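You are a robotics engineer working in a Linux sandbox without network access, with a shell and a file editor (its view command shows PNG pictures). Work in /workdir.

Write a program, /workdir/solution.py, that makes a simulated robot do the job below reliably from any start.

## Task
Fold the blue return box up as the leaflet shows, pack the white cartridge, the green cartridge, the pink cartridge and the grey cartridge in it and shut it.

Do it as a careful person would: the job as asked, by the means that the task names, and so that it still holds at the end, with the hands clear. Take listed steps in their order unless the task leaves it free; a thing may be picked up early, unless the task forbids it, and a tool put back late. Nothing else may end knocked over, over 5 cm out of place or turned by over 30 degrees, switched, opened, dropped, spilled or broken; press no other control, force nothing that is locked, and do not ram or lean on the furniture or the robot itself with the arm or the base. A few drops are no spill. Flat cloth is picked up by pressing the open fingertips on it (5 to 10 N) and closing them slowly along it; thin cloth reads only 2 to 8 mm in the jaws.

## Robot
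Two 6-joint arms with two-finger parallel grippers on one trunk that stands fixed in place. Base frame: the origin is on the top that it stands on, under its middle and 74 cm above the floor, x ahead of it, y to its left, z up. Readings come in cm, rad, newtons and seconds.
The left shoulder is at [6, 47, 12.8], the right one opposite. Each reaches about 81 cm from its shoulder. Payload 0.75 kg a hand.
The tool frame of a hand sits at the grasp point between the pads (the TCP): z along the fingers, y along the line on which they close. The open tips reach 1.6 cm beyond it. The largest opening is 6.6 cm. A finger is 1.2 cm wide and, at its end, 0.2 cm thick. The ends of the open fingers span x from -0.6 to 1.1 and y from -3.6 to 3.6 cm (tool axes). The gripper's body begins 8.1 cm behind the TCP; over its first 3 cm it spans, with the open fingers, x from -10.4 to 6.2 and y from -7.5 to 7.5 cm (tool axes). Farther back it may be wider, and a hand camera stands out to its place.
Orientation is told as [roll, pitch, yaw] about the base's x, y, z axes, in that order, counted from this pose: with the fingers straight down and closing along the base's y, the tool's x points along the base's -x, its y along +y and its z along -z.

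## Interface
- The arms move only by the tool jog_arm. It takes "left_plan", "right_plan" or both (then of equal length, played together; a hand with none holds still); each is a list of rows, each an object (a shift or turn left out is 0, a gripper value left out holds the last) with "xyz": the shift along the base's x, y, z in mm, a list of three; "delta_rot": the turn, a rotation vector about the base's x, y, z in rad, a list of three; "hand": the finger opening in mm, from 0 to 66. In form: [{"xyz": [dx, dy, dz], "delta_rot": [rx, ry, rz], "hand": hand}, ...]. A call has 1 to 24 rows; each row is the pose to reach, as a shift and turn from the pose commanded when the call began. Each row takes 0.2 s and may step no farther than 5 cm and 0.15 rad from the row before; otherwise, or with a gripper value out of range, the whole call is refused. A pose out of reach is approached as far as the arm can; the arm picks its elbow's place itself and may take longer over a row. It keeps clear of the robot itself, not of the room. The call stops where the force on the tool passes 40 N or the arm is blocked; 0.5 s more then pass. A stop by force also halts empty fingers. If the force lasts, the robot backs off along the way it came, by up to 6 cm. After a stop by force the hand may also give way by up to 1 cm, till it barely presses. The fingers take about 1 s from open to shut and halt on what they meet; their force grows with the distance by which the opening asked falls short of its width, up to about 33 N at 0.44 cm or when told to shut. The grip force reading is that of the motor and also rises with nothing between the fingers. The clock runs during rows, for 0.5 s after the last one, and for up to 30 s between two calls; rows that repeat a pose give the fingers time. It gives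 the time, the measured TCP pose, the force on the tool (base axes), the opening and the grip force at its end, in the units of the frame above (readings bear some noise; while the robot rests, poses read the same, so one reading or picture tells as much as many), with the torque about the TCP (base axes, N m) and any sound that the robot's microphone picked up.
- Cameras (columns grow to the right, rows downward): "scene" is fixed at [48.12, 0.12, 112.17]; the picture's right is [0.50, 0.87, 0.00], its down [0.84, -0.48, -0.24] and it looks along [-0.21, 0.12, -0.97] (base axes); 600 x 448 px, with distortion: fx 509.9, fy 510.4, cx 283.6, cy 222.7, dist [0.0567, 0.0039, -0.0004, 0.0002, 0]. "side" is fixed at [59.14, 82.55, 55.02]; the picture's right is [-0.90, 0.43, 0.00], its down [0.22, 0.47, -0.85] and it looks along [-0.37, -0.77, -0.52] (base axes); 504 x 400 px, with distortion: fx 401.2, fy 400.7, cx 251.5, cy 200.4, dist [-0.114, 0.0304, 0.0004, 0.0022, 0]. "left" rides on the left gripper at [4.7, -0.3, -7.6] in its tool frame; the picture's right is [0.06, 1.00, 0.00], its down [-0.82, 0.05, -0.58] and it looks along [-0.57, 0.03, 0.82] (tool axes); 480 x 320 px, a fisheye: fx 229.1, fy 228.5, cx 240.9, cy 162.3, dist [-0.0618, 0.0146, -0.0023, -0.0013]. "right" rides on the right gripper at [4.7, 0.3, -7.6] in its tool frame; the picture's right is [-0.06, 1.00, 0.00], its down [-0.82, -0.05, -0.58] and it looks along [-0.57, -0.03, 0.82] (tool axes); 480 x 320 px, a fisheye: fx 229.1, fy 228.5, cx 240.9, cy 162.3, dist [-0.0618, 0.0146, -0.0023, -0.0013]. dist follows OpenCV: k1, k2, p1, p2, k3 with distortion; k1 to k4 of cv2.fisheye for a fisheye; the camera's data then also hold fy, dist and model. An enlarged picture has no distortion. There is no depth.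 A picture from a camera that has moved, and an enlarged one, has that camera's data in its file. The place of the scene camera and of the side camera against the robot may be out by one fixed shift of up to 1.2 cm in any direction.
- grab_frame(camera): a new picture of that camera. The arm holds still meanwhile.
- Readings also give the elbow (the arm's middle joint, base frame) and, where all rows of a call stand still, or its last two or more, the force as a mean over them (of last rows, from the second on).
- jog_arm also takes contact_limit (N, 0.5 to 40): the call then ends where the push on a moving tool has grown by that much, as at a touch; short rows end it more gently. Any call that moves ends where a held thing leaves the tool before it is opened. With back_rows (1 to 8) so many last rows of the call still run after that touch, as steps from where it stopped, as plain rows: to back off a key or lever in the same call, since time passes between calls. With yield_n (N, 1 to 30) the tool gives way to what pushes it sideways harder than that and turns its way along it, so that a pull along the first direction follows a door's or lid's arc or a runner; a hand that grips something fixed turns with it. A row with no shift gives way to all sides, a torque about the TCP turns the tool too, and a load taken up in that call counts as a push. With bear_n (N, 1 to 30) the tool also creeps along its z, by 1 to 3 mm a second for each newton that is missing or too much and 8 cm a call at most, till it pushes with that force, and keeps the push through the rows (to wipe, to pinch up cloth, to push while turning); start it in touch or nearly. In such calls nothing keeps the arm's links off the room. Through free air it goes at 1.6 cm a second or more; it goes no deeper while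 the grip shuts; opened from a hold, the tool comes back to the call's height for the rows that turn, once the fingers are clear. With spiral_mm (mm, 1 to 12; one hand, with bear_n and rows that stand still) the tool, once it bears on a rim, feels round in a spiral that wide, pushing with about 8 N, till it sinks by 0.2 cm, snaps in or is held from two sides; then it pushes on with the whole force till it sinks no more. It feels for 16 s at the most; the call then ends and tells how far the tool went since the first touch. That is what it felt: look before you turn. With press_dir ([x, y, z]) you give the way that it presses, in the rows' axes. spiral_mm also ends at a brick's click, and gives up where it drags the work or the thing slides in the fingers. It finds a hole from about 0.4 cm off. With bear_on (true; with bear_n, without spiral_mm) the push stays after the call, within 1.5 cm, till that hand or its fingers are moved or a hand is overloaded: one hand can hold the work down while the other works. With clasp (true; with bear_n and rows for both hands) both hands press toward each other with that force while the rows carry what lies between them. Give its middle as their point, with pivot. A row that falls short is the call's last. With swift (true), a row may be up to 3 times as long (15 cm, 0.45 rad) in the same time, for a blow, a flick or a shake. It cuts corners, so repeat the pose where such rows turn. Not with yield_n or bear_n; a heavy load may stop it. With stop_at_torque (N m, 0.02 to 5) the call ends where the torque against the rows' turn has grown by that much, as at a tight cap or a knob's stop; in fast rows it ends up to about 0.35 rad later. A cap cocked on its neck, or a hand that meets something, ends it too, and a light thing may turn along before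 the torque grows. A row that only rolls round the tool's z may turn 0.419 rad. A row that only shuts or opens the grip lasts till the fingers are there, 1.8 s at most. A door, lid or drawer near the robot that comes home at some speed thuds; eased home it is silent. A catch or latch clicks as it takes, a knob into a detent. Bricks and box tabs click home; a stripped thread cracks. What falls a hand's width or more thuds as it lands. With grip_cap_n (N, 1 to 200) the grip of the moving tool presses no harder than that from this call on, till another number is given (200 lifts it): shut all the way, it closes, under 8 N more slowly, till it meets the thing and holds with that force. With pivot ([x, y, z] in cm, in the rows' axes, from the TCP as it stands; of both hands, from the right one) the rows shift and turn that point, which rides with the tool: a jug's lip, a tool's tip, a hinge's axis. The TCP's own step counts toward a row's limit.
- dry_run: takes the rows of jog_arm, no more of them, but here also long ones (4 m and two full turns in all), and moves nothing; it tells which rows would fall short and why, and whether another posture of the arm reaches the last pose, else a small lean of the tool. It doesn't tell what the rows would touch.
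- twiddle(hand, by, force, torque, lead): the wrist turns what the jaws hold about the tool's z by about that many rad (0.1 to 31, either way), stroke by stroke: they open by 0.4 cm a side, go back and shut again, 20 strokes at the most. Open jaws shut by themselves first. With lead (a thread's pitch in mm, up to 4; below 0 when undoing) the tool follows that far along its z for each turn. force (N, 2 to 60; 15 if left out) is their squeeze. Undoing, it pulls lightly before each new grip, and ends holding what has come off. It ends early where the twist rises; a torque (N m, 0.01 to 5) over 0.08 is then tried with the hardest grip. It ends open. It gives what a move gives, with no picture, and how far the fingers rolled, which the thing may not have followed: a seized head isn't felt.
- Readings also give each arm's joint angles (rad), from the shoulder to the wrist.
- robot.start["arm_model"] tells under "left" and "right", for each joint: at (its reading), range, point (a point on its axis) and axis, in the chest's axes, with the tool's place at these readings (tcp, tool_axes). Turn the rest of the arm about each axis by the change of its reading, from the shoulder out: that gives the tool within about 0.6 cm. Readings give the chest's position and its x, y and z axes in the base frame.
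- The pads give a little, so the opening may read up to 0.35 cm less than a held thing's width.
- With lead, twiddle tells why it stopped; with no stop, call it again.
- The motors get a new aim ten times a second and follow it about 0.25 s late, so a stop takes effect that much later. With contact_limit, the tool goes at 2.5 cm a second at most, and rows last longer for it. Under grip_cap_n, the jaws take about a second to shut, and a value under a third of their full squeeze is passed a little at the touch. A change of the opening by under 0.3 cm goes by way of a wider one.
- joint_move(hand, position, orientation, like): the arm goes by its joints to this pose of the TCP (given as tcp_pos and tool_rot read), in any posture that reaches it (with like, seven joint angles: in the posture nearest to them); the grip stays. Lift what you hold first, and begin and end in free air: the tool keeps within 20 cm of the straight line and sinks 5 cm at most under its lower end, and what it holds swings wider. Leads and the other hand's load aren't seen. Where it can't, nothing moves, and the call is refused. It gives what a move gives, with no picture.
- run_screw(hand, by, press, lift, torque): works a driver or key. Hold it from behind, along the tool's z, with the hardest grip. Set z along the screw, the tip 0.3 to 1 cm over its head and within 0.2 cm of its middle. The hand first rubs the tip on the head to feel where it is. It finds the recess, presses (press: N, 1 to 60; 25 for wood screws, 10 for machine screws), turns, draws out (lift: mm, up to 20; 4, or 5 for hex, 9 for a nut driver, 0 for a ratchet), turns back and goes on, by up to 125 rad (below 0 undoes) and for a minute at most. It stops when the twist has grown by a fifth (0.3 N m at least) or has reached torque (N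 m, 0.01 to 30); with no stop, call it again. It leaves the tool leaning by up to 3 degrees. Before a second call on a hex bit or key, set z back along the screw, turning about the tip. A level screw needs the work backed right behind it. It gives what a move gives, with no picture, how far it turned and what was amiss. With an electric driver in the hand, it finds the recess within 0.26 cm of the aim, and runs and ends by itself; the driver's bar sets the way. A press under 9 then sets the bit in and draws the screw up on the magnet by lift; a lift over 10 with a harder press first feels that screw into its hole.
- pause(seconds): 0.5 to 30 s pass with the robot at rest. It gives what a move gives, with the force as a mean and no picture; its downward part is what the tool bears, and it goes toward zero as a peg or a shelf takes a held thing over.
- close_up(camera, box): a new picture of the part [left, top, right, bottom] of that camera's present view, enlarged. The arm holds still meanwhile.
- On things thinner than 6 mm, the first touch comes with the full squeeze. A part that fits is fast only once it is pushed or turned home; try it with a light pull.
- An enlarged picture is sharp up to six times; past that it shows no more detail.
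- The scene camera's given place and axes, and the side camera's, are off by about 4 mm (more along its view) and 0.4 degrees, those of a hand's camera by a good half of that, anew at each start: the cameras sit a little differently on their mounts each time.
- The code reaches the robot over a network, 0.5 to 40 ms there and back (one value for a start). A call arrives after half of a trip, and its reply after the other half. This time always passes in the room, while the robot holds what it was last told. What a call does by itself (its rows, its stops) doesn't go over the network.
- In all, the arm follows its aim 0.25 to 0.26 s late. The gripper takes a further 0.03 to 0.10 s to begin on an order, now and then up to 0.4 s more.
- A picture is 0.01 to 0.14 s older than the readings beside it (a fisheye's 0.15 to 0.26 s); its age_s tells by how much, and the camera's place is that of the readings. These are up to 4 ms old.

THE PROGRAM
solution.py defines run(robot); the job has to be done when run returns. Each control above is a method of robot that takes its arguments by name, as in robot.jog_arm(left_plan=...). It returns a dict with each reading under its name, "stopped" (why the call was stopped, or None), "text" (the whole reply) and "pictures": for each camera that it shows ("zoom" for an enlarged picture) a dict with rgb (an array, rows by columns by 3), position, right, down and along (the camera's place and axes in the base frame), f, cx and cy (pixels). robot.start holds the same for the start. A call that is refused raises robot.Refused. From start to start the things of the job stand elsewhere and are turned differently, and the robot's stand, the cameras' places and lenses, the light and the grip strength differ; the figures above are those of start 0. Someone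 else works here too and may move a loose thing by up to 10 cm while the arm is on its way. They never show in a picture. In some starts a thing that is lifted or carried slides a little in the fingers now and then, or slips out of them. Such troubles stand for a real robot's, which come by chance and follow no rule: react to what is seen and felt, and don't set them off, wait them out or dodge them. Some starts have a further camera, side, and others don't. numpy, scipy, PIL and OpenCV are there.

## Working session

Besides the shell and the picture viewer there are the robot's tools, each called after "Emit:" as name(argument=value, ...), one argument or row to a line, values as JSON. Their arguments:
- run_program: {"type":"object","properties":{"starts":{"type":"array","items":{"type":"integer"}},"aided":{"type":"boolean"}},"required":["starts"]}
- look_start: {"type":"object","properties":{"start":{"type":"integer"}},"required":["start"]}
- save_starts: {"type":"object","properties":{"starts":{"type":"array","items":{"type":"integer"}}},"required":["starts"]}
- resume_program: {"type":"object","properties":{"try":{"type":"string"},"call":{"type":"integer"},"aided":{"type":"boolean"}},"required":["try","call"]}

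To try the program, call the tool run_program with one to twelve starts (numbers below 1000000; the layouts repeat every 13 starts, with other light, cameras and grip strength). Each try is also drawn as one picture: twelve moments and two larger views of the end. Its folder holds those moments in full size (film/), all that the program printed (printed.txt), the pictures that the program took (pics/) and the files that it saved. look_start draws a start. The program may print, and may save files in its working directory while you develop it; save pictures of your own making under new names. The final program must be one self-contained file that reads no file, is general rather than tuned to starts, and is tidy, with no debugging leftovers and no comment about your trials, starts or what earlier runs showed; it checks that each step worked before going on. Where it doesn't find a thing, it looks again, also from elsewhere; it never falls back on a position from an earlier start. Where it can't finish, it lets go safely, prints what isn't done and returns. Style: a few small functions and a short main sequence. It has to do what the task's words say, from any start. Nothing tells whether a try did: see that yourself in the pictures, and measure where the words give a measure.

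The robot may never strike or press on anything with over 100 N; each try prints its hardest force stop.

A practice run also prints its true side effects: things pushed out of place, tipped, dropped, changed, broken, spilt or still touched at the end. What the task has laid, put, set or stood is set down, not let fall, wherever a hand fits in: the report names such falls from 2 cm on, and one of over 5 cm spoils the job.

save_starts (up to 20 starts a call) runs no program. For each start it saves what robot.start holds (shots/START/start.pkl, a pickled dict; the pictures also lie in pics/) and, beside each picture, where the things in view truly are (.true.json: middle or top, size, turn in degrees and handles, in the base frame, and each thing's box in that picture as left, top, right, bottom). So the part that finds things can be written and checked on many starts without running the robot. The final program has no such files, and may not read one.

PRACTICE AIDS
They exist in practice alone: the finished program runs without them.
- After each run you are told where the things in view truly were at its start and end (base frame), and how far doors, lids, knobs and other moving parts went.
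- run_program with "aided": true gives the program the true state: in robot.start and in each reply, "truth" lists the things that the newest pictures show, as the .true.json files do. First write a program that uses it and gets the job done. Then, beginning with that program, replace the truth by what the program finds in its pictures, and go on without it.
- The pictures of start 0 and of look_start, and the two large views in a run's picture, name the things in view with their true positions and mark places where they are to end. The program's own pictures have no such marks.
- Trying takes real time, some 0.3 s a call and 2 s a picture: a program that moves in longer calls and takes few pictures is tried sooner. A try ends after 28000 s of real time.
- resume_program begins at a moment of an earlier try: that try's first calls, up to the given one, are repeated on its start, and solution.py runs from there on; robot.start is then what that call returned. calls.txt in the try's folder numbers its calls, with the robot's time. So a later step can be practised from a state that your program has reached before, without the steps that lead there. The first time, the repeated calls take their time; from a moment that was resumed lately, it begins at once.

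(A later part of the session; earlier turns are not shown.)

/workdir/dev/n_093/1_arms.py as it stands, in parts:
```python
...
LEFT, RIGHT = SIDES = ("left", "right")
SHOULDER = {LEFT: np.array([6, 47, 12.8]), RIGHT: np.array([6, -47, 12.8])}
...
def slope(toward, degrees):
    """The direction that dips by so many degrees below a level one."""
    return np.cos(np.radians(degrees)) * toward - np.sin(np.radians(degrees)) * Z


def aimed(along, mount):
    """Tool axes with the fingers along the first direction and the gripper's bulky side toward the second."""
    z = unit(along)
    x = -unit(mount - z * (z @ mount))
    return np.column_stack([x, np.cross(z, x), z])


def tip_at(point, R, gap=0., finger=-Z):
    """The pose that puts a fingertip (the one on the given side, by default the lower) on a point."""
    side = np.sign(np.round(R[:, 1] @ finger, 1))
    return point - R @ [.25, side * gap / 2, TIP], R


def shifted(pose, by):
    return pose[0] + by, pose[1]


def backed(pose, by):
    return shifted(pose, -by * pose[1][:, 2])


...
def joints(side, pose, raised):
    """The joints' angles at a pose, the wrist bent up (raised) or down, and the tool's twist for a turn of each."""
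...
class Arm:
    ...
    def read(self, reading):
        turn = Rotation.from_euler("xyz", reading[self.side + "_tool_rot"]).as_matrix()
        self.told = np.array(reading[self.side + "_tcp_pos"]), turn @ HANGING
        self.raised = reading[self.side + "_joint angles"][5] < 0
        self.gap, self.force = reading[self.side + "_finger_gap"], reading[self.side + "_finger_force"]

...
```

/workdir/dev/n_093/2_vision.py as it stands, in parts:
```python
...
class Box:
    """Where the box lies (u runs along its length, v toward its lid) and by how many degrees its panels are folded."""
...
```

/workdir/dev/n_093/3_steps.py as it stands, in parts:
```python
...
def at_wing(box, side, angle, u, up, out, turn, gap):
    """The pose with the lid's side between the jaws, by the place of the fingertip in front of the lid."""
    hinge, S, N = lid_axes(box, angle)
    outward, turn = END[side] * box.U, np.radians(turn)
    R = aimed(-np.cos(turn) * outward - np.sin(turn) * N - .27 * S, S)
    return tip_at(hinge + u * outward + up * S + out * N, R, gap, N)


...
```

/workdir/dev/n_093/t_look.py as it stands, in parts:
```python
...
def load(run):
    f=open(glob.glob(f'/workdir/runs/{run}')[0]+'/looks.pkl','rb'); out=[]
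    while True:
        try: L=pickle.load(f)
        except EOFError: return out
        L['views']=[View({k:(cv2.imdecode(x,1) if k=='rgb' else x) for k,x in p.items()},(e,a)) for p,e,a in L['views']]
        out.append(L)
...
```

```bash
cd /workdir/dev/n; ./lg.sh 095_start53 | awk '/>> roll_end..left/{p=1} /fold_right_end/{p=0} p' | grep -v " lag " | sed 's/FB -\/- //; s/ears.*//' | cut -c1-135 | grep -E "gap [0-3]|oti (8|9)|>>|FAIL|!" | head -60; echo; ./lg.sh 095_start54 | awk '/>> roll_end..left/{p=1} /fold_right_end/{p=0} p' | grep -v " lag " | sed 's/FB -\/- //; s/ears.*//' | cut -c1-135 | grep -E "gap [0-3]|oti (8|9)|>>|FAIL|!" | head -40
```

```text
287 >> roll_end['left'] t 398
287 >> lift_end['left'] t 398
309 tell l tip [6 -1.2 11.1] F [-8 25 3] gap 6.6 f 0.1 tilt 6 [0.5 -2.4 -0.8] oti 90/18/17 FB 88/- 
313 >> look_at_flap['left'] t 425
341 tell l tip [12.7 -0.4 5.7] F [-8 12 3] gap 5.46 f 0.1 [-0 -0 0.7] oti 88/10/5 
345 tell l tip [10.4 -0.8 5.8] F [-6 14 5] gap 5.46 f 0.1 [0.1 -0.1 -0.3] oti 90/44/16 
349 tell l tip [9.6 -0.7 5.1] F [-6 10 4] gap 4.61 f 0.5 [0.1 -0.1 -0.3] oti 89/82/18 
353 tell l tip [9.9 -0.7 5.1] F [-6 10 1] gap 4.21 f 1.1 [0.1 -0.1 -0.3] oti 89/98/16 
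357 tell l tip [9.9 -0.6 4.5] F [-6 13 2] gap 3.99 f 0.9 [0.1 -0.1 -0.3] oti 89/98/33 
361 tell l tip [9.7 -0.3 3.5] F [-9 13 1] gap 4.0 f 1.0 [0.1 -0.1 -0.3] oti 89/98/46 FB 88/- 
365 tell l tip [10 -0.3 2.8] F [-8 15 0] gap 3.86 f 0.4 [0.1 -0.1 -0.3] oti 89/98/55 FB 88/- 
366 ! the left forearm leant on something, up to 15 N
369 tell l tip [10.1 -0.6 4.1] F [-8 14 5] gap 3.26 f 2.3 tilt 3 [-0.1 -0.1 0.7] oti 89/98/64 FB 88/- 
370 ! the left forearm leant on something, up to 14 N
373 tell l tip [9.9 -0.2 4] F [10 -27 7] gap 2.59 f 10.0 tilt 3 [-0.3 -0 1.7] oti 89/98/64 FB 88/- 
374 ! the left forearm leant on something, up to 6 N
377 tell l tip [10.1 -0.2 4.1] F [7 -20 7] gap 2.04 f 20.4 tilt 3 [-0.2 -0 1.7] oti 90/79/88 FB 88/- 
377 grip 0.0 l tip [10.1 -0.2 4.1] F [7 -20 7] gap 2.04
381 tell l tip [10.2 -0.2 4.1] F [5 -14 4] gap 1.96 f 12.1 tilt 3 [-0.2 -0 1.7] oti 90/76/93 FB 88/- 
381 grip 0 l tip [10.2 -0.2 4.1] F [5 -14 4] gap 1.96
382 ! the left forearm leant on something, up to 4 N
385 tell l tip [10.3 -0.5 3] F [3 -10 23] gap 2.09 f 13.1 [-0.1 -0.1 0.7] oti 90/76/93 FB 88/- 
385 bear 18 l tip [10.3 -0.5 3] F [3 -10 23] gap 2.09
390 tell l tip [10.5 -0.5 3.6] F [2 -5 2] gap 4.87 f 0.1 [-0.1 0.1 0.7] oti 88/73/78 FB 88/- 
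398 >> look_at_flap['left', '.'] t 478
401 FAILED roll_end the end wall springs open
401 >> roll_end['left'] t 479
435 ! stopped in row 4 (left hand): the held thing left the tool
438 tell l tip [9.8 -0.5 4.8] F [7 -9 5] gap 4.25 f 1.4 [0 0.1 0.6] oti 80/49/74 
442 tell l tip [10.1 -0.6 5.4] F [-9 16 -1] gap 3.94 f 0.7 [0 0.1 0.6] oti 80/54/69 
446 tell l tip [9.8 -0.7 4.9] F [-8 16 2] gap 3.97 f 0.4 [0 0.1 0.6] oti 83/52/78 
450 tell l tip [9.8 -0.7 4.4] F [-8 14 1] gap 3.79 f 1.2 [0 0.1 0.6] oti 86/46/92 
451 ! stopped in row 4 (left hand): the held thing left the tool
454 tell l tip [10.2 -0.5 3.8] F [9 -18 2] gap 3.55 f 0.8 [0 0.1 0.6] oti 88/68/84 FB 88/- 
458 tell l tip [10.6 -0.4 4.1] F [11 -23 -0] gap 2.4 f 1.2 [0 0.1 0.6] oti 89/74/90 
462 tell l tip [10.9 -0.6 4.2] F [8 -16 1] gap 1.15 f 26.2 [0 0.1 0.6] oti 90/68/112 
462 grip 0.0 l tip [10.9 -0.6 4.2] F [8 -16 1] gap 1.15
466 tell l tip [10.8 -0.6 4.3] F [9 -18 0] gap 1.21 f 14.2 [0 0.1 0.6] oti 90/69/111 
466 grip 0 l tip [10.8 -0.6 4.3] F [9 -18 0] gap 1.21
470 tell l tip [10.8 -0.7 4] F [1 -4 22] gap 1.19 f 13.4 [0.1 0.1 0.6] oti 90/77/103 
470 bear 18 l tip [10.8 -0.7 4] F [1 -4 22] gap 1.19
475 tell l tip [10.6 -0.9 5.1] F [-5 10 -2] gap 4.1 f 0.2 tilt 2 [0.2 0.1 -0.4] oti 90/78/102 
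479 tell l tip [11 -0.7 9.6] F [11 -19 3] gap 4.1 f 0.0 tilt 2 [0.2 0.1 -0.4] oti 90/78/102 
483 >> look_at_flap['left', '.'] t 528
486 >> press_end['left', -1, 14] t 529
493 ! heard: click, click
493 bear 14 l tip [9.2 -1.1 6.5] F [-3 5 16] gap 0.01
497 tell l tip [15.5 -1.1 12.1] F [9 -10 -4] gap 0.01 f 20.6 [-0.1 0.1 0.2] oti 90/92/87 FB 88/- 

293 >> roll_end['left'] t 414
293 >> lift_end['left'] t 414
316 tell l tip [6.2 -1.6 11] F [-5 26 3] gap 6.59 f 0.0 tilt 6 [0.7 -2.3 -2.5] oti 90/17/18 FB 89/- 
320 >> look_at_flap['left'] t 442
347 tell l tip [12.7 -0.5 5.7] F [-8 12 4] gap 5.47 f 0.0 [-0 -0 0] oti 90/7/3 
351 tell l tip [10.4 -0.9 5.9] F [-5 13 5] gap 5.47 f 0.0 [0.2 -0.2 -1] oti 90/42/17 
355 tell l tip [9.4 -0.8 5.2] F [-5 8 4] gap 4.61 f 0.5 [0.2 -0.2 -1] oti 90/71/28 
359 tell l tip [9.8 -0.7 5.2] F [-4 9 4] gap 4.22 f 1.6 [0.2 -0.2 -1] oti 89/75/37 
363 tell l tip [9.9 -0.7 4.5] F [-6 10 4] gap 3.94 f 1.0 [0.2 -0.2 -1] oti 88/92/39 
367 tell l tip [9.8 -0.4 3.3] F [-6 12 2] gap 4.06 f 0.9 [0.2 -0.2 -1] oti 89/98/46 FB 88/- 
371 tell l tip [10 -0.4 2.8] F [-7 13 2] gap 3.86 f 1.0 [0.2 -0.2 -1] oti 89/98/54 FB 88/- 
372 ! the left forearm leant on something, up to 5 N
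375 tell l tip [10.3 -0.4 2.8] F [-8 15 0] gap 3.24 f 1.8 [0.1 -0.2 -1] oti 89/98/63 FB 88/- 
379 tell l tip [10.4 -0.2 2.8] F [5 -16 0] gap 2.56 f 8.8 [-0 -0.1 0] oti 90/83/82 FB 88/- 
383 tell l tip [10.9 -0.4 3] F [6 -14 2] gap 1.43 f 20.1 [0.1 -0.1 -1] oti 90/69/111 FB 88/- 
383 grip 0.0 l tip [10.9 -0.4 3] F [6 -14 2] gap 1.43
387 tell l tip [10.9 -0.4 3] F [5 -11 -0] gap 1.44 f 13.2 [0.1 -0.1 -1] oti 90/69/111 FB 88/- 
387 grip 0 l tip [10.9 -0.4 3] F [5 -11 -0] gap 1.44
388 ! heard: click, click
391 tell l tip [10.9 -0.5 2.7] F [2 -3 20] gap 1.44 f 12.8 [0.1 -0.1 -1] oti 90/80/101 FB 88/- 
391 bear 18 l tip [10.9 -0.5 2.7] F [2 -3 20] gap 1.44
396 tell l tip [10.7 -0.6 3.9] F [-2 5 -1] gap 4.21 f 0.0 tilt 2 [0.2 -0.1 -1] oti 90/80/100 FB 88/- 
400 tell l tip [11.2 -0.7 9.5] F [10 -18 2] gap 4.21 f 0.0 [0.2 -0.1 -1] oti 90/80/100 
404 >> look_at_flap['left', '.'] t 491
407 >> press_end['left', -1, 14] t 492
413 bear 14 l tip [9.4 -1.3 6.5] F [-4 7 19] gap 0.0
417 tell l tip [15.5 -0.8 11.9] F [8 -9 -3] gap 0.0 f 16.1 [-0.2 -0.2 0.2] oti 90/93/86 FB 88/91 
```

```bash
cd /workdir/dev/n; for r in ../../runs/093_* ../../runs/095_*; do b=$(basename $r); echo "== $b $(grep -c leant $r/log.txt)"; ./lg.sh $b | awk '/>>/{s=$3} /leant/{print "    ",s,$0} (s ~ /roll_end|lift_end|look_at_flap/) && /(grip 0.0|bear 18)/{print "  ", $0}' | cut -c1-110 | head -12; done
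```

```text
== 093_start36 0
   324 grip 0.0 l tip [10.8 -0.8 3.2] F [6 -11 2] gap 1.37
   326 bear 18 l tip [10.8 -0.8 3] F [2 -6 21] gap 1.39
   430 grip 0.0 r tip [-11 -0.7 3.1] F [6 9 1] gap 1.44
   432 bear 18 r tip [-11 -0.8 2.8] F [1 2 20] gap 1.46
== 093_start37 0
   316 grip 0.0 l tip [10.9 -0.7 3.3] F [6 -12 0] gap 1.38
   318 bear 18 l tip [10.8 -0.7 3.1] F [1 -2 21] gap 1.38
   426 grip 0.0 r tip [-11 -0.6 3] F [3 2 -1] gap 1.45
   428 bear 18 r tip [-11 -0.6 2.8] F [0 -1 22] gap 1.44
== 093_start38 5
     look_at_flap['left'] 345 ! the left forearm leant on something, up to 16 N
     look_at_flap['left'] 346 ! the left forearm leant on something, up to 15 N
     look_at_flap['left'] 347 ! the left forearm leant on something, up to 5 N
   347 grip 0.0 l tip [10.6 -0.5 3.9] F [4 -11 4] gap 1.16
     look_at_flap['left'] 349 ! the left forearm leant on something, up to 15 N
   349 bear 18 l tip [10.5 -0.7 3.2] F [-0 -3 19] gap 1.25
     look_at_flap['left'] 350 ! the left forearm leant on something, up to 14 N
   461 grip 0.0 r tip [-10.7 -1.1 3.7] F [3 3 -1] gap 1.27
   463 bear 18 r tip [-10.7 -1.4 2.8] F [0 -2 19] gap 1.38
== 093_start39 0
   303 grip 0.0 l tip [10.9 -0.6 3.2] F [-2 6 -1] gap 1.36
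   305 bear 18 l tip [10.9 -0.8 2.9] F [2 -2 19] gap 1.45
   418 grip 0.0 r tip [-10.9 -0.6 3.3] F [5 10 -0] gap 1.36
   420 bear 18 r tip [-10.9 -0.7 2.8] F [-2 -1 20] gap 1.37
== 093_start40 0
   304 grip 0.0 l tip [10.8 -0.6 2.9] F [9 -16 2] gap 1.4
   306 bear 18 l tip [10.8 -0.7 2.7] F [3 -4 21] gap 1.47
   409 grip 0.0 r tip [-10.9 -0.7 3.2] F [5 10 0] gap 1.39
   411 bear 18 r tip [-10.8 -0.7 3] F [0 1 20] gap 1.4
== 093_start41 0
   329 grip 0.0 l tip [10.8 -0.9 3.7] F [5 -10 -1] gap 1.26
   331 bear 18 l tip [10.8 -1.3 2.9] F [1 -1 18] gap 1.41
   438 grip 0.0 r tip [-11 -0.7 3.3] F [-0 -0 -2] gap 1.38
   440 bear 18 r tip [-10.8 -1.1 2.7] F [1 0 20] gap 1.42
== 093_start42 5
     look_at_flap['left'] 326 ! the left forearm leant on something, up to 16 N
     look_at_flap['left'] 327 ! the left forearm leant on something, up to 15 N
     look_at_flap['left'] 328 ! the left forearm leant on something, up to 5 N
   328 grip 0.0 l tip [10.6 -0.5 4.1] F [6 -15 8] gap 1.17
     look_at_flap['left'] 329 ! the left forearm leant on something, up to 5 N
     look_at_flap['left'] 330 ! the left forearm leant on something, up to 5 N
   330 bear 18 l tip [10.7 -0.6 3.1] F [2 -5 19] gap 1.32
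   433 grip 0.0 r tip [-11.1 -0.6 2.9] F [5 11 2] gap 1.45
   435 bear 18 r tip [-11.1 -0.8 2.3] F [-2 -3 19] gap 1.5
== 093_start43 0
   331 grip 0.0 l tip [10.8 -0.4 3] F [5 -12 2] gap 1.39
   333 bear 18 l tip [10.7 -0.4 2.8] F [0 -3 22] gap 1.4
   445 grip 0.0 r tip [-10.9 -0.8 3.4] F [4 7 1] gap 1.35
   447 bear 18 r tip [-10.8 -1.1 2.8] F [1 2 21] gap 1.4
== 095_start51 3
     look_at_flap['left'] 414 ! the left forearm leant on something, up to 16 N
     look_at_flap['left'] 418 ! the left forearm leant on something, up to 16 N
     look_at_flap['left'] 422 ! the left forearm leant on something, up to 7 N
   425 grip 0.0 l tip [10.5 -0.4 4.1] F [-5 5 0] gap 1.18
   433 bear 18 l tip [10.6 -0.5 3.7] F [1 -6 23] gap 1.28
   590 grip 0.0 r tip [-10.9 -0.8 3] F [7 13 1] gap 1.46
   592 bear 18 r tip [-10.8 -0.9 2.9] F [3 8 21] gap 1.38
   621 grip 0.0 r tip [-11.2 -1 3] F [4 6 -1] gap 1.45
   623 bear 18 r tip [-11 -1.1 2.6] F [3 4 22] gap 1.45
== 095_start53 4
     look_at_flap['left'] 366 ! the left forearm leant on something, up to 15 N
     look_at_flap['left'] 370 ! the left forearm leant on something, up to 14 N
     look_at_flap['left'] 374 ! the left forearm leant on something, up to 6 N
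   377 grip 0.0 l tip [10.1 -0.2 4.1] F [7 -20 7] gap 2.04
     look_at_flap['left'] 382 ! the left forearm leant on something, up to 4 N
   385 bear 18 l tip [10.3 -0.5 3] F [3 -10 23] gap 2.09
   462 grip 0.0 l tip [10.9 -0.6 4.2] F [8 -16 1] gap 1.15
   470 bear 18 l tip [10.8 -0.7 4] F [1 -4 22] gap 1.19
   582 grip 0.0 r tip [-11 -0.8 3.2] F [7 12 2] gap 1.4
   584 bear 18 r tip [-10.9 -0.8 3] F [0 -0 21] gap 1.41
== 095_start54 1
     look_at_flap['left'] 372 ! the left forearm leant on something, up to 5 N
   383 grip 0.0 l tip [10.9 -0.4 3] F [6 -14 2] gap 1.43
   391 bear 18 l tip [10.9 -0.5 2.7] F [2 -3 20] gap 1.44
   501 grip 0.0 r tip [-11 -0.4 3.2] F [7 13 1] gap 1.41
   503 bear 18 r tip [-10.9 -0.6 2.8] F [-1 0 20] gap 1.43
== 095_start55 5
     look_at_flap['left'] 383 ! the left forearm leant on something, up to 19 N
     look_at_flap['left'] 387 ! the left forearm leant on something, up to 17 N
     look_at_flap['left'] 391 ! the left forearm leant on something, up to 6 N
   394 grip 0.0 l tip [10.2 -0.3 4] F [3 -14 6] gap 1.98
     look_at_flap['left'] 399 ! the left forearm leant on something, up to 14 N
   402 bear 18 l tip [10.2 -0.6 3.5] F [0 -9 20] gap 1.96
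     look_at_flap['left'] 403 ! the left forearm leant on something, up to 14 N
   476 grip 0.0 l tip [10.7 -0.7 3.9] F [7 -13 -0] gap 1.22
   484 bear 18 l tip [10.6 -1 3.3] F [-0 1 17] gap 1.23
   561 grip 0.0 l tip [10.7 -0.6 3.9] F [-0 3 -4] gap 1.23
   569 bear 18 l tip [10.7 -1.2 3.1] F [-1 2 15] gap 1.27
```

```bash
cd /workdir/dev/n; ./lg.sh 095_start51 | awk '/>> pry_end/{p=1} />> hold_box..left/{p=0} p' | grep -v " lag " | sed 's/FB -\/- //' | cut -c1-150 | head -50; echo ...;  ./lg.sh 095_start51 | awk '/>> fold_right_end/{p=1} p' | cut -c1-150 | head -90
```

```text
173 >> pry_end[] t 237
183 bear 2 l tip [23.3 0.2 3] F [2 -3 4] gap 6.53
190 look l [26.8 -17.8 92.6] i+=7/6
190 FAILED pry_end the end flap's edge has not come up
190 >> pry_end[] t 259
200 bear 2 l tip [23.1 0.2 3] F [0 -1 5] gap 6.55
207 look l [26.7 -17.7 92.5] i+=10/8
207 >> lift_end['left', 34, '.'] t 279
223 tell l tip [20.3 -0.5 5.3] F [1 2 -10] gap 6.6 f 0.7 [-0 0 0.5] oti 2/10/15 FB 92/67 ears 70/65
227 tell l tip [8.1 -0.5 10.8] F [-6 12 2] gap 6.55 f 0.1 [-0 -0.2 0.5] oti 89/23/12 FB 91/60 ears 90/92
231 tell l tip [24.7 -0.6 9.6] F [7 -10 -3] gap 6.55 f 0.0 [-0 -0.1 0.5] oti 42/16/9 FB 92/60 ears 88/65
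231 >> look_at_flap['left'] t 300
234 look l [26.6 -17.7 92.6] B=68/60 fe+=68/88 i+=13/9 o+=37/42 t+=25/16
236 >> drag['right', '.'] t 314
240 look [28.4 -4 89.3] 
240 >> release['right'] t 320
242 grip 4.0 r tip [-2.2 -6.4 3.3] F [-2 -2 -3] gap 3.99
...
460 >> fold_right_end[] t 568
460 >> hold_end[] t 568
463 look l [28.5 -3.3 87.4] err [-0.3 0.2 -0.6] be+=90 fe+=90/90 i+=90/88 o+=90/90 t+=90/92 be-=64/67 fe-=74/54
470 grip 0.0 l tip [10.6 -0.2 3.4] F [0 -3 4] gap 0.83
471 >> drag['left', '.'] t 582
472 look [27.9 -3.1 87.5] err [-1 0.1 -0.5] be+=90/90
475 look [28.3 3.8 91.1] tilt 1
478 look [27.2 4.2 89.6] tilt 1
478 >> tilt_box[-1] t 589
479 >> crease_ears['right'] t 590
507 look r [27.2 4.2 89.1] err [0.3 0.2 -0.9] be-=81 fe-=86/87 o-=1
518 look r [27.2 4.1 88.7] be-=84
528 look r [26.8 4.1 87.8] be-=85
528 >> roll_end['right'] t 660
528 >> lift_end['right'] t 660
530 look [27 4.1 87.5] err [0.3 0.2 -0.5]
540 >> tilt_box[4] t 673
542 >> tilt_box[-1] t 676
543 lag [1.3 -0.1 -0.1] l tip [11.8 0.4 2.3] F [-10 29 15] gap 0.85
544 ! stopped in row 3 (right hand): the force on the tool passed its limit at 54 N (the readings are from after the stop)
544 lag [-15.3 -0.4 -8.7] r tip [-20.4 -1 2.9] F [3 1 2] gap 6.6
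545 ! stopped in row 3 (right hand): the force on the tool passed its limit at 49 N (the readings are from after the stop)
545 lag [8.9 -2.7 -2.4] r tip [-16.2 -3.4 7.2] F [4 -8 12] gap 6.52
545 >> look_at_flap['right'] t 679
548 look r [28.1 7.2 88.3] err [0.4 0.1 -0.7] MOVED 3.4 L=4 o-=-1/0 t-=8/-2 i-=8/15
548 FAILED lift_end the end flap does not stay up
548 >> lift_end['right'] t 680
550 look [28.2 7.1 87.9] err [0.4 0.2 -1.1]
557 look r [28.1 6.9 87.9] err [0.3 0.1 -1.1]
560 >> tilt_box[4] t 695
561 lag [3.1 -0.6 -0.1] l tip [13.8 0.1 2.4] F [8 -9 -1] gap 0.82
562 >> tilt_box[-1] t 698
563 lag [2.7 -0.7 0.3] l tip [13.2 -0.6 2.7] F [-7 8 1] gap 0.83
565 >> look_at_flap['right'] t 707
568 look r [28.1 9.9 87.7] err [-0.9 0.5 -0.3] tilt 1 MOVED 3.0 L=-6 i+=90/92 t+=90/88 o-=30 t-=20/1 i-=21/41
570 look [29.2 9.7 87.6] tilt 1
578 look r [29.1 9.6 88] tilt 1 o-=30/32
590 grip 0.0 r tip [-10.9 -0.8 3] F [7 13 1] gap 1.46
591 grip 0 r tip [-10.9 -0.7 3] F [9 17 2] gap 1.49
592 bear 18 r tip [-10.8 -0.9 2.9] F [3 8 21] gap 1.38
593 lag [0.1 -0 1.2] r tip [-10.7 -0.9 4.1] F [-13 -30 -6] gap 1.25
594 lag [0.3 0 1.5] r tip [-10.4 -0.9 4.5] F [-10 -20 -2] gap 4.24
594 grip 4.25 r tip [-10.4 -0.9 4.5] F [-10 -20 -2] gap 4.24
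596 >> look_at_flap['right', '.'] t 751
599 look r [29.4 9.4 88.4] err [0.3 0 -0.6] tilt 1 L=2 o-=49 t-=53/32 i-=60/80
599 FAILED roll_end the end wall springs open
599 >> roll_end['right'] t 752
601 look [27.4 10 88.4] err [-1.8 0.7 -0.6] tilt 1 MOVED 2.1
609 look r [27.4 10 88.4] err [-1.8 0.7 -0.6] tilt 1 o-=49/52
621 grip 0.0 r tip [-11.2 -1 3] F [4 6 -1] gap 1.45
622 grip 0 r tip [-11.2 -1 3] F [10 16 1] gap 1.51
623 bear 18 r tip [-11 -1.1 2.6] F [3 4 22] gap 1.45
624 lag [0 -0 1] r tip [-11 -1.1 3.6] F [-11 -31 -6] gap 1.34
625 lag [0.4 0.4 1.2] r tip [-10.6 -0.7 3.8] F [-3 -9 -1] gap 4.32
625 grip 4.34 r tip [-10.6 -0.7 3.8] F [-3 -9 -1] gap 4.32
627 >> look_at_flap['right', '.'] t 800
630 look r [26.4 10.3 86.9] err [-2.3 0.8 -0.1] L=-0 o-=29 t-=52/33 i-=39/80
630 FAILED roll_end the end wall springs open
630 >> roll_end['right'] t 801
630 >> lift_end['right'] t 801
632 look [26.8 10.3 87.2] err [-2.1 0.8 -0.8]
638 look r [27 10.3 86.9] err [-1.9 0.9 -1.1]
643 >> tilt_box[4] t 824
644 lag [3 -0.7 -0.1] l tip [13.7 -2.3 2.4] F [9 -8 -4] gap 0.84
645 >> tilt_box[-1] t 827
646 lag [2.6 -0.7 0.4] l tip [13.1 -3 2.8] F [-8 8 1] gap 0.85
648 >> look_at_flap['right'] t 837
651 look r [29.8 13.2 86.4] err [-0.6 0.5 -0.6] tilt 2 MOVED 4.0 L=3/0 i+=90/94 t+=90/86 o-=39 t-=59/33 i-=64
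653 look [29.7 13.2 86.5] err [-0.7 0.6 -0.5] tilt 1
661 look r [29.4 13.2 86.5] err [-0.9 0.6 -0.5] tilt 1
671 ! right hand out of reach, approached as far as the arm can: row 4 (row 4: joint 2 at its end (1 is at the shoulder); short by 0.3 cm and 0.07 rad
671 lag [-0.2 -0.1 -1] r tip [-10.6 -0.6 2.1] F [2 6 3] gap 3.19
673 grip 6.19 r tip [-10.7 -0.6 2.1] F [-0 -6 1] gap 6.18
675 >> look_at_flap['right', '.'] t 880
678 look r [29.1 13.2 86.5] err [-1.3 0.7 -0.5] tilt 1 L=-12 o-=38 t-=57/29 i-=59/76
678 FAILED roll_end the end wall springs open
678 FAILED fold_right_end the end wall springs open
679 lag [2.3 -0.5 0.3] l tip [12.3 -1.6 3] F [8 -8 -2] gap 0.87
680 lag [2.8 -0.5 0.3] l tip [12.8 -1.6 3] F [6 -6 -3] gap 3.39
680 grip 3.37 l tip [12.8 -1.6 3] F [6 -6 -3] gap 3.39
681 lag [2.7 -0.7 0.1] l tip [12.2 -1.9 12.7] F [1 -1 -6] gap 3.39
684 grip 6.6 r tip [-23.5 -0.5 11] F [5 7 -5] gap 6.58
685 lag [0.2 -0 1] r tip [-28.8 -0.7 18.4] F [-1 1 -8] gap 6.58
```

```bash
cd /workdir/dev/n; grep -E "^54[0-5] " ../../runs/095_start51/log.txt | cut -c1-260; grep -h "held thing" ../../runs/095_start55/log.txt | head -2; cat t_l2.py; python3 t_l2.py 095_start51:528 095_start51:539 095_start51:601 095_start51:630 2>&1 | tail -3; grep -E " look " ../../runs/095_start51/log.txt | awk '$1>520 && $1<560' | cut -c1-300
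```

```text
540 >> tilt_box[4] t 673
542 >> tilt_box[-1] t 676
543    lag [ 1.3 -0.1 -0.1] l tip [11.8  0.4  2.3] F [-10.  29.  15.] gap 0.85
544   ! stopped in row 3 (right hand): the force on the tool passed its limit at 54 N (the readings are from after the stop); the commanded pose is now the measured one
544    lag [-15.3  -0.4  -8.7] r tip [-20.4  -1.    2.9] F [3. 1. 2.] gap 6.6
545   ! stopped in row 3 (right hand): the force on the tool passed its limit at 49 N (the readings are from after the stop); the commanded pose is now the measured one
545    lag [ 8.9 -2.7 -2.4] r tip [-16.2  -3.4   7.2] F [ 4. -8. 12.] gap 6.52
545 >> look_at_flap['right'] t 679
453   ! stopped in row 4 (left hand): the held thing left the tool; the commanded pose is now the measured one
469   ! stopped in row 4 (left hand): the held thing left the tool; the commanded pose is now the measured one
import sys; A=sys.argv[1:]; sys.argv=['x']
exec(open('/workdir/dev/n/t_look.py').read().split("if __name__")[0])
ims=[];names=[]
for a in A:
    run,n=a.split(':')
    for L in load(run):
        if L['n']==int(n):
            place,folds=L['truth']
            T=Box(*(place+L['off'] if place is not None else L['after'][0]),L['after'][1]|folds)
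            for v in L['views']: ims.append(draw(v,[(Box(*L['after'][0],L['after'][1]),(0,255,0)),(T,(0,0,255))])); names.append(a)
cv2.imwrite('/workdir/view/a.png',mont(ims,2,640,names))
528    look r [26.8  4.1 87.8] err [ 0.2  0.2 -0.2] be+=90/90 B=95/91 L=5 fe+=90/90 F=90/89 i+=90/88 o+=90/90 t+=90/92 be-=85 fe-=86/87 o-=1 
530    look  [27.   4.1 87.5] err [ 0.3  0.2 -0.5] be+=90/90 B=95/91 L=5 fe+=90/90 F=90/89 i+=90/88 o+=90/90 t+=90/92 be-=85 fe-=86 o-=1 
538    look r [26.9  4.  87.8] err [ 0.2  0.1 -0.2] be+=90/90 B=95/91 L=5 fe+=90/90 F=90/89 i+=90/88 o+=90/90 t+=90/92 be-=85 fe-=86 o-=1 
548    look r [28.1  7.2 88.3] err [ 0.4  0.1 -0.7] MOVED 3.4 be+=90/90 B=95/91 L=4 fe+=90/90 F=90 i+=90/89 o+=90/90 t+=90/91 be-=85 fe-=86 o-=-1/0 t-=8/-2 i-=8/15 
550    look  [28.2  7.1 87.9] err [ 0.4  0.2 -1.1] be+=90/90 B=95/91 L=4 fe+=90/90 F=90/89 i+=90/89 o+=90/90 t+=90/91 be-=85 fe-=86 o-=-1 t-=8/-2 i-=8/16 
557    look r [28.1  6.9 87.9] err [ 0.3  0.1 -1.1] be+=90/90 B=95/91 L=4 fe+=90/90 F=90/89 i+=90/89 o+=90/90 t+=90/91 be-=85 fe-=86 o-=-1 t-=8/-1 i-=8/16 
```

```bash
cd /workdir/runs; grep -n -i refus 094_start54/calls.txt | head; awk '$1>690' 094_start54/calls.txt | awk '{printf "%s:%s:%s ", $1,$2,substr($4,1,5)}' | fold -w 200; echo; cat 094_start54/printed.txt; ls 094_start54/film 094_start54/pics | tail -30 | tr '\n' ' '; for r in 08[79]* 09[235]*; do [ -f $r/log.txt ] && awk -v r=$r '/>>/{s=$3 $4 $5} /REFUSED/{print r, s, $0}' $r/log.txt; done | cut -c1-130
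```

```text
691:1006.5:jog_a 692:1008.4:jog_a 693:1008.5:close 694:1009.5:jog_a 695:1011.5:jog_a 696:1011.5:close 697:1014.2:jog_a 698:1014.3:close 699:1018.3:joint 700:1018.4:close 701:1019.7:jog_a 702:1020.6:jo
g_a 703:1021.7:pause 704:1021.7:grab_ 705:1021.7:close 706:1027.5:jog_a 707:1030.4:jog_a 708:1031.9:jog_a 709:1033.0:jog_a 710:1034.0:jog_a 711:1034.9:jog_a 712:1041.5:jog_a 713:1042.2:jog_a 714:1044.
5:jog_a 715:1046.7:jog_a 716:1051.2:jog_a 717:1052.2:jog_a 718:1053.1:jog_a 719:1054.6:jog_a 720:1055.5:jog_a 721:1057.3:joint 722:1058.3:pause 723:1058.3:grab_ 724:1059.4:pause 725:1059.4:grab_ 726:1
059.4:close 727:1063.7:jog_a 728:1064.6:jog_a 729:1065.5:jog_a 730:1066.5:jog_a 731:1067.4:jog_a 732:1070.4:jog_a 733:1071.4:pause 734:1071.4:grab_ 735:1072.4:pause 736:1072.5:grab_ 737:1072.5:close 7
38:1077.3:jog_a 739:1078.3:pause 740:1078.3:grab_ 741:1079.3:pause 742:1079.4:grab_ 743:1079.4:close 744:1084.9:jog_a 745:1086.0:pause 746:1086.0:grab_ 747:1087.0:pause 748:1087.0:grab_ 749:1087.1:clo
se 750:1091.4:jog_a 751:1092.5:pause 752:1092.5:grab_ 753:1093.5:pause 754:1093.5:grab_ 755:1093.6:close 756:1098.7:jog_a 757:1099.7:pause 758:1099.8:grab_ 759:1100.8:pause 760:1100.8:grab_ 761:1100.8
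:close 762:1105.5:jog_a 763:1106.6:pause 764:1106.6:grab_ 765:1107.6:pause 766:1107.7:grab_ 767:1107.7:close 768:1112.0:jog_a 769:1113.0:pause 770:1113.0:grab_ 771:1114.0:pause 772:1114.0:grab_ 773:11
14.1:close 774:1118.8:jog_a 775:1123.2:jog_a 776:1124.2:jog_a 777:1125.2:pause 778:1125.2:grab_ 779:1126.2:pause 780:1126.3:grab_ 781:1126.3:close 782:1130.8:joint 783:1130.8:close 784:1132.3:jog_a 78
5:1133.2:jog_a 786:1134.3:pause 787:1134.3:grab_ 788:1134.3:close 789:1135.5:jog_a 790:1136.5:jog_a 791:1137.4:jog_a 792:1139.0:jog_a 793:1141.5:jog_a 794:1145.3:jog_a 795:1146.4:jog_a 796:1149.8:jog_
a 797:1150.8:pause 798:1150.8:grab_ 799:1151.8:pause 800:1151.9:grab_ 801:1151.9:close 802:1155.6:joint 803:1155.6:close 804:1157.2:jog_a 805:1158.1:jog_a 806:1159.2:pause 807:1159.2:grab_ 808:1159.2:
close 809:1161.0:jog_a 810:1166.4:jog_a 811:1169.4:jog_a 812:1169.4:close 813:1170.7:pause 814:1170.8:grab_ 815:1171.5:jog_a 816:1173.7:jog_a 817:1175.0:jog_a 818:1179.2:joint 819:1180.0:jog_a 820:118
1.7:jog_a 821:1183.0:jog_a 822:1185.0:joint 
Trying again: the end wall's tabs have not clicked home.
Trying again: the end wall springs open.
Trying again: the right arm finds no way.
Trying again: the right arm finds no way.
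837_zoom.json 837_zoom.png 842_left.json 842_left.png 844_right.json 844_right.png 845_zoom.json 845_zoom.png 847_zoom.json 847_zoom.png 851_right.json 851_right.png 852_zoom.json 852_zoom.png 862_left.json 862_left.png 864_right.json 864_right.png 865_zoom.json 865_zoom.png 867_zoom.json 867_zoom.png 871_right.json 871_right.png 872_zoom.json 872_zoom.png 877_zoom.json 877_zoom.png 879_right.json 879_right.png 089_start25 push_ears['right']t316 229 REFUSED joint_move it found no way there; nothing moved
092_start35 push_ears['right']t360 256 REFUSED joint_move it found no way there; nothing moved
093_start37 hold_front['right',1]t 609 REFUSED joint_move it found no way there; nothing moved
093_start38 push_ears['right']t343 242 REFUSED joint_move it found no way there; nothing moved
```

```bash
cd /workdir/runs; awk '$1>640 && $1<700' 094_start54/calls.txt | awk '{printf "%s:%s:%s ", $1,$2,substr($4,1,5)}' | fold -w 200; echo; awk '{if (p=="joint_move" && $4=="joint_move") print "jj", $0; p=$4}' 094_start54/calls.txt; ../dev/n/lg.sh 093_start37 585 625 | cut -c1-140; sed -n '/def try_swing/,/def settle/p' ../dev/n/1_arms.py | head -0
```

```text
641:932.1:grab_ 642:932.1:close 643:934.3:jog_a 644:935.9:jog_a 645:937.8:jog_a 646:937.8:close 647:938.9:jog_a 648:943.5:jog_a 649:943.5:close 650:944.9:jog_a 651:946.4:jog_a 652:946.5:close 653:949.
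0:jog_a 654:949.1:close 655:950.9:joint 656:950.9:close 657:952.7:joint 658:952.7:close 659:957.6:joint 660:957.7:close 661:958.9:jog_a 662:960.0:jog_a 663:960.9:jog_a 664:961.8:jog_a 665:962.9:pause 
666:962.9:grab_ 667:962.9:close 668:968.7:jog_a 669:971.7:jog_a 670:973.5:jog_a 671:980.1:jog_a 672:983.0:jog_a 673:984.0:pause 674:984.1:grab_ 675:984.1:close 676:986.8:jog_a 677:987.8:jog_a 678:990.
1:jog_a 679:992.3:jog_a 680:995.8:joint 681:995.8:close 682:997.8:jog_a 683:998.7:jog_a 684:999.6:jog_a 685:1000.6:jog_a 686:1001.5:jog_a 687:1002.6:pause 688:1002.6:grab_ 689:1002.6:close 690:1005.0:
jog_a 691:1006.5:jog_a 692:1008.4:jog_a 693:1008.5:close 694:1009.5:jog_a 695:1011.5:jog_a 696:1011.5:close 697:1014.2:jog_a 698:1014.3:close 699:1018.3:joint 
jj 3 4.5 s joint_move
jj 46 62.5 s joint_move
596 ! stopped in row 2 (right hand): the held thing left the tool
600 grip 0.0 r tip [-7.2 6.5 16.6] F [6 -0 -10] gap 0.52
600 >> leave_wing['right'] t 857
604 look r [29.3 -1.5 92] err [-0 0.3 -0] w-=94/96
605 >> release['left'] t 864
607 grip 4.0 l tip [2.9 -6.6 4] F [0 -0 -4] gap 4.0
608 >> hold_box['right', '.', 14] t 869
608 >> hold_front['right', 1] t 869
609 REFUSED joint_move it found no way there; nothing moved
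612 look [28.9 -0.9 90.1] err [-0.3 0.2 0.1]
620 look r [28.7 -0.8 89.7] err [-0.5 0.3 -0.3]
623 grip 0.0 r tip [-2.6 -6.7 3] F [12 13 1] gap 0.2
623 >> drag['right', '.'] t 889
624 look [28.3 -0.8 89.9] err [-0.3 0.2 -0.1]
```

```bash
cd /workdir/dev/n; cat > t_lim.py <<'E'
import pickle,glob
exec(''.join(open(f).read() for f in sorted(glob.glob('/workdir/dev/n/[1-3]_*.py'))))
np.set_printoptions(precision=2, suppress=True, linewidth=200)
s=pickle.load(open(sorted(glob.glob('/workdir/shots/*/start.pkl'))[0],'rb'))
if __name__=='__main__':
    print([np.round(j['range'],2).tolist() for j in s['arm_model']['right']['joints']] if 'joints' in s['arm_model']['right'] else s['arm_model']['right'])
    for x,y,yaw,l in (29,-1,90,0),(28,-2,88,0),(28,-2,86,-8),(28,-2,93,-8),(30,0,90,0),(30,2,90,0):
        b=Box(x,y,yaw,{'back':90,'lid':l})
        p=at_wing(b,RIGHT,l,17.5,6.2,-2.8,0,6)
        print('wing',x,y,yaw,l,joints(RIGHT,shifted(p,2*Z-2*Y),True)[0],joints(RIGHT,p,True)[0], (backed(shifted(p,2*Z-2*Y),20)[0]-SHOULDER[RIGHT]))
    for x,y,yaw in (28,-4,90),(27,-5,88),(27,-5,93):
        b=Box(x,y,yaw); p=tip_at(b(-21,-8,6),aimed(slope(b.U,38),Z))
        print('ears',joints(RIGHT,shifted(p,6*Z-3*Y),True)[0],joints(RIGHT,p,True)[0])
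E
python3 t_lim.py; for s in 36 37 38 39 40 41 42 43; do ./lg.sh 093_start$s | awk '/>> fold_wings/{p=1} />> leave_wing/{p=0} p' | grep look | tail -2 | cut -c1-100; done
```

```text
{'at': [0.00035, -0.06685, 0.0, 1.72892, 0.0007, 1.49208, -0.00332], 'range': [[-3.05433, 3.05433], [-1.81514, 1.22173], [0.0, 0.0], [0.03491, 3.10669], [-3.05433, 3.05433], [-1.8326, 2.19911], [-3.05433, 3.05433]], 'point': [[6.0, -47.0, -4.8], [6.0, -47.0, 0.0], [6.0, -47.0, 0.0], [9.94, -47.0, 30.33], [29.85, -46.99, 28.51], [39.81, -46.99, 27.6], [39.68, -46.98, 17.13]], 'axis': [[0.0, 0.0, 1.0], [-0.0004, 1.0, 0.0], [0.0, 0.0, 0.0], [-0.0004, 1.0, 0.0], [0.9958, 0.0004, -0.091], [-0.0003, 1.0, 0.0008], [-0.0125, 0.0008, -0.9999]], 'slides': [False, False, False, False, False, False, False], 'tcp': [39.57, -46.97, 7.63], 'tool_axes': [[-0.9999, -0.0028, 0.0117], [-0.0028, 1.0, 0.0008], [-0.0117, 0.0008, -0.9999]]}
wing 29 -1 90 0 [ 0.5  -0.5   2.86 -1.4  -1.04  0.79] [ 0.63 -0.34  2.86 -1.19 -1.    0.59] [10.55  5.71  7.8 ]
wing 28 -2 88 0 [ 0.56 -0.62  2.93 -1.36 -0.96  0.85] [ 0.72 -0.43  2.93 -1.09 -0.92  0.59] [8.22 5.17 7.8 ]
wing 28 -2 86 -8 [ 0.83 -0.69  2.99 -1.05 -0.72  0.58] [ 0.97 -0.44  2.99 -0.68 -0.8   0.23] [5.29 5.79 6.88]
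wing 28 -2 93 -8 [ 0.38 -0.51  2.92 -1.48 -1.13  0.62] [ 0.54 -0.34  2.92 -1.25 -1.07  0.4 ] [9.95 4.03 6.88]
wing 30 0 90 0 [ 0.53 -0.43  2.82 -1.36 -1.02  0.76] [ 0.65 -0.28  2.82 -1.17 -0.99  0.57] [11.55  6.71  7.8 ]
wing 30 2 90 0 [ 0.65 -0.38  2.79 -1.25 -0.95  0.72] [ 0.75 -0.24  2.78 -1.06 -0.95  0.54] [11.55  8.71  7.8 ]
ears [ 0.07 -0.01  2.2  -2.11 -1.16  1.09] [ 0.17  0.14  2.26 -1.96 -1.    0.91]
ears [ 0.03 -0.08  2.29 -2.11 -1.15  1.08] [ 0.14  0.08  2.35 -1.94 -0.98  0.88]
ears [ 0.05  0.01  2.17 -2.14 -1.21  1.07] [ 0.15  0.16  2.23 -2.01 -1.05  0.9 ]
583 look [29.2 -1.4 92.6] err [-0.3 -0 -0.4] B=93/91
585 look [29.2 -1.4 92.5] err [-0.3 -0 -0.5]
582 look [29.3 -1.4 93.7] 
584 look [29.4 -1.5 92.9] B=89/90
612 look [29 -1.5 93.2] 
614 look [29 -1.5 92.5] L=1
568 look [29.5 -1.7 93.3] 
570 look [29.6 -1.8 92.6] B=86/91 L=3
578 look [29.1 -1.7 92.8] err [-0.4 -0.1 0.8] B=92/91
580 look [29 -1.6 92.7] err [-0.5 -0.1 0.7]
592 look [29.6 -1.7 92.4] err [-0.3 -0 0.4] B=91/91 L=-0
594 look [29.6 -1.7 92.4] err [-0.3 -0 0.4]
587 look [29.4 -1.5 93] 
589 look [29.5 -1.6 92.2] B=88/91 L=4
601 look [29.2 -1.3 93.3] 
603 look [29.3 -1.4 92.7] B=89/91 L=2
```

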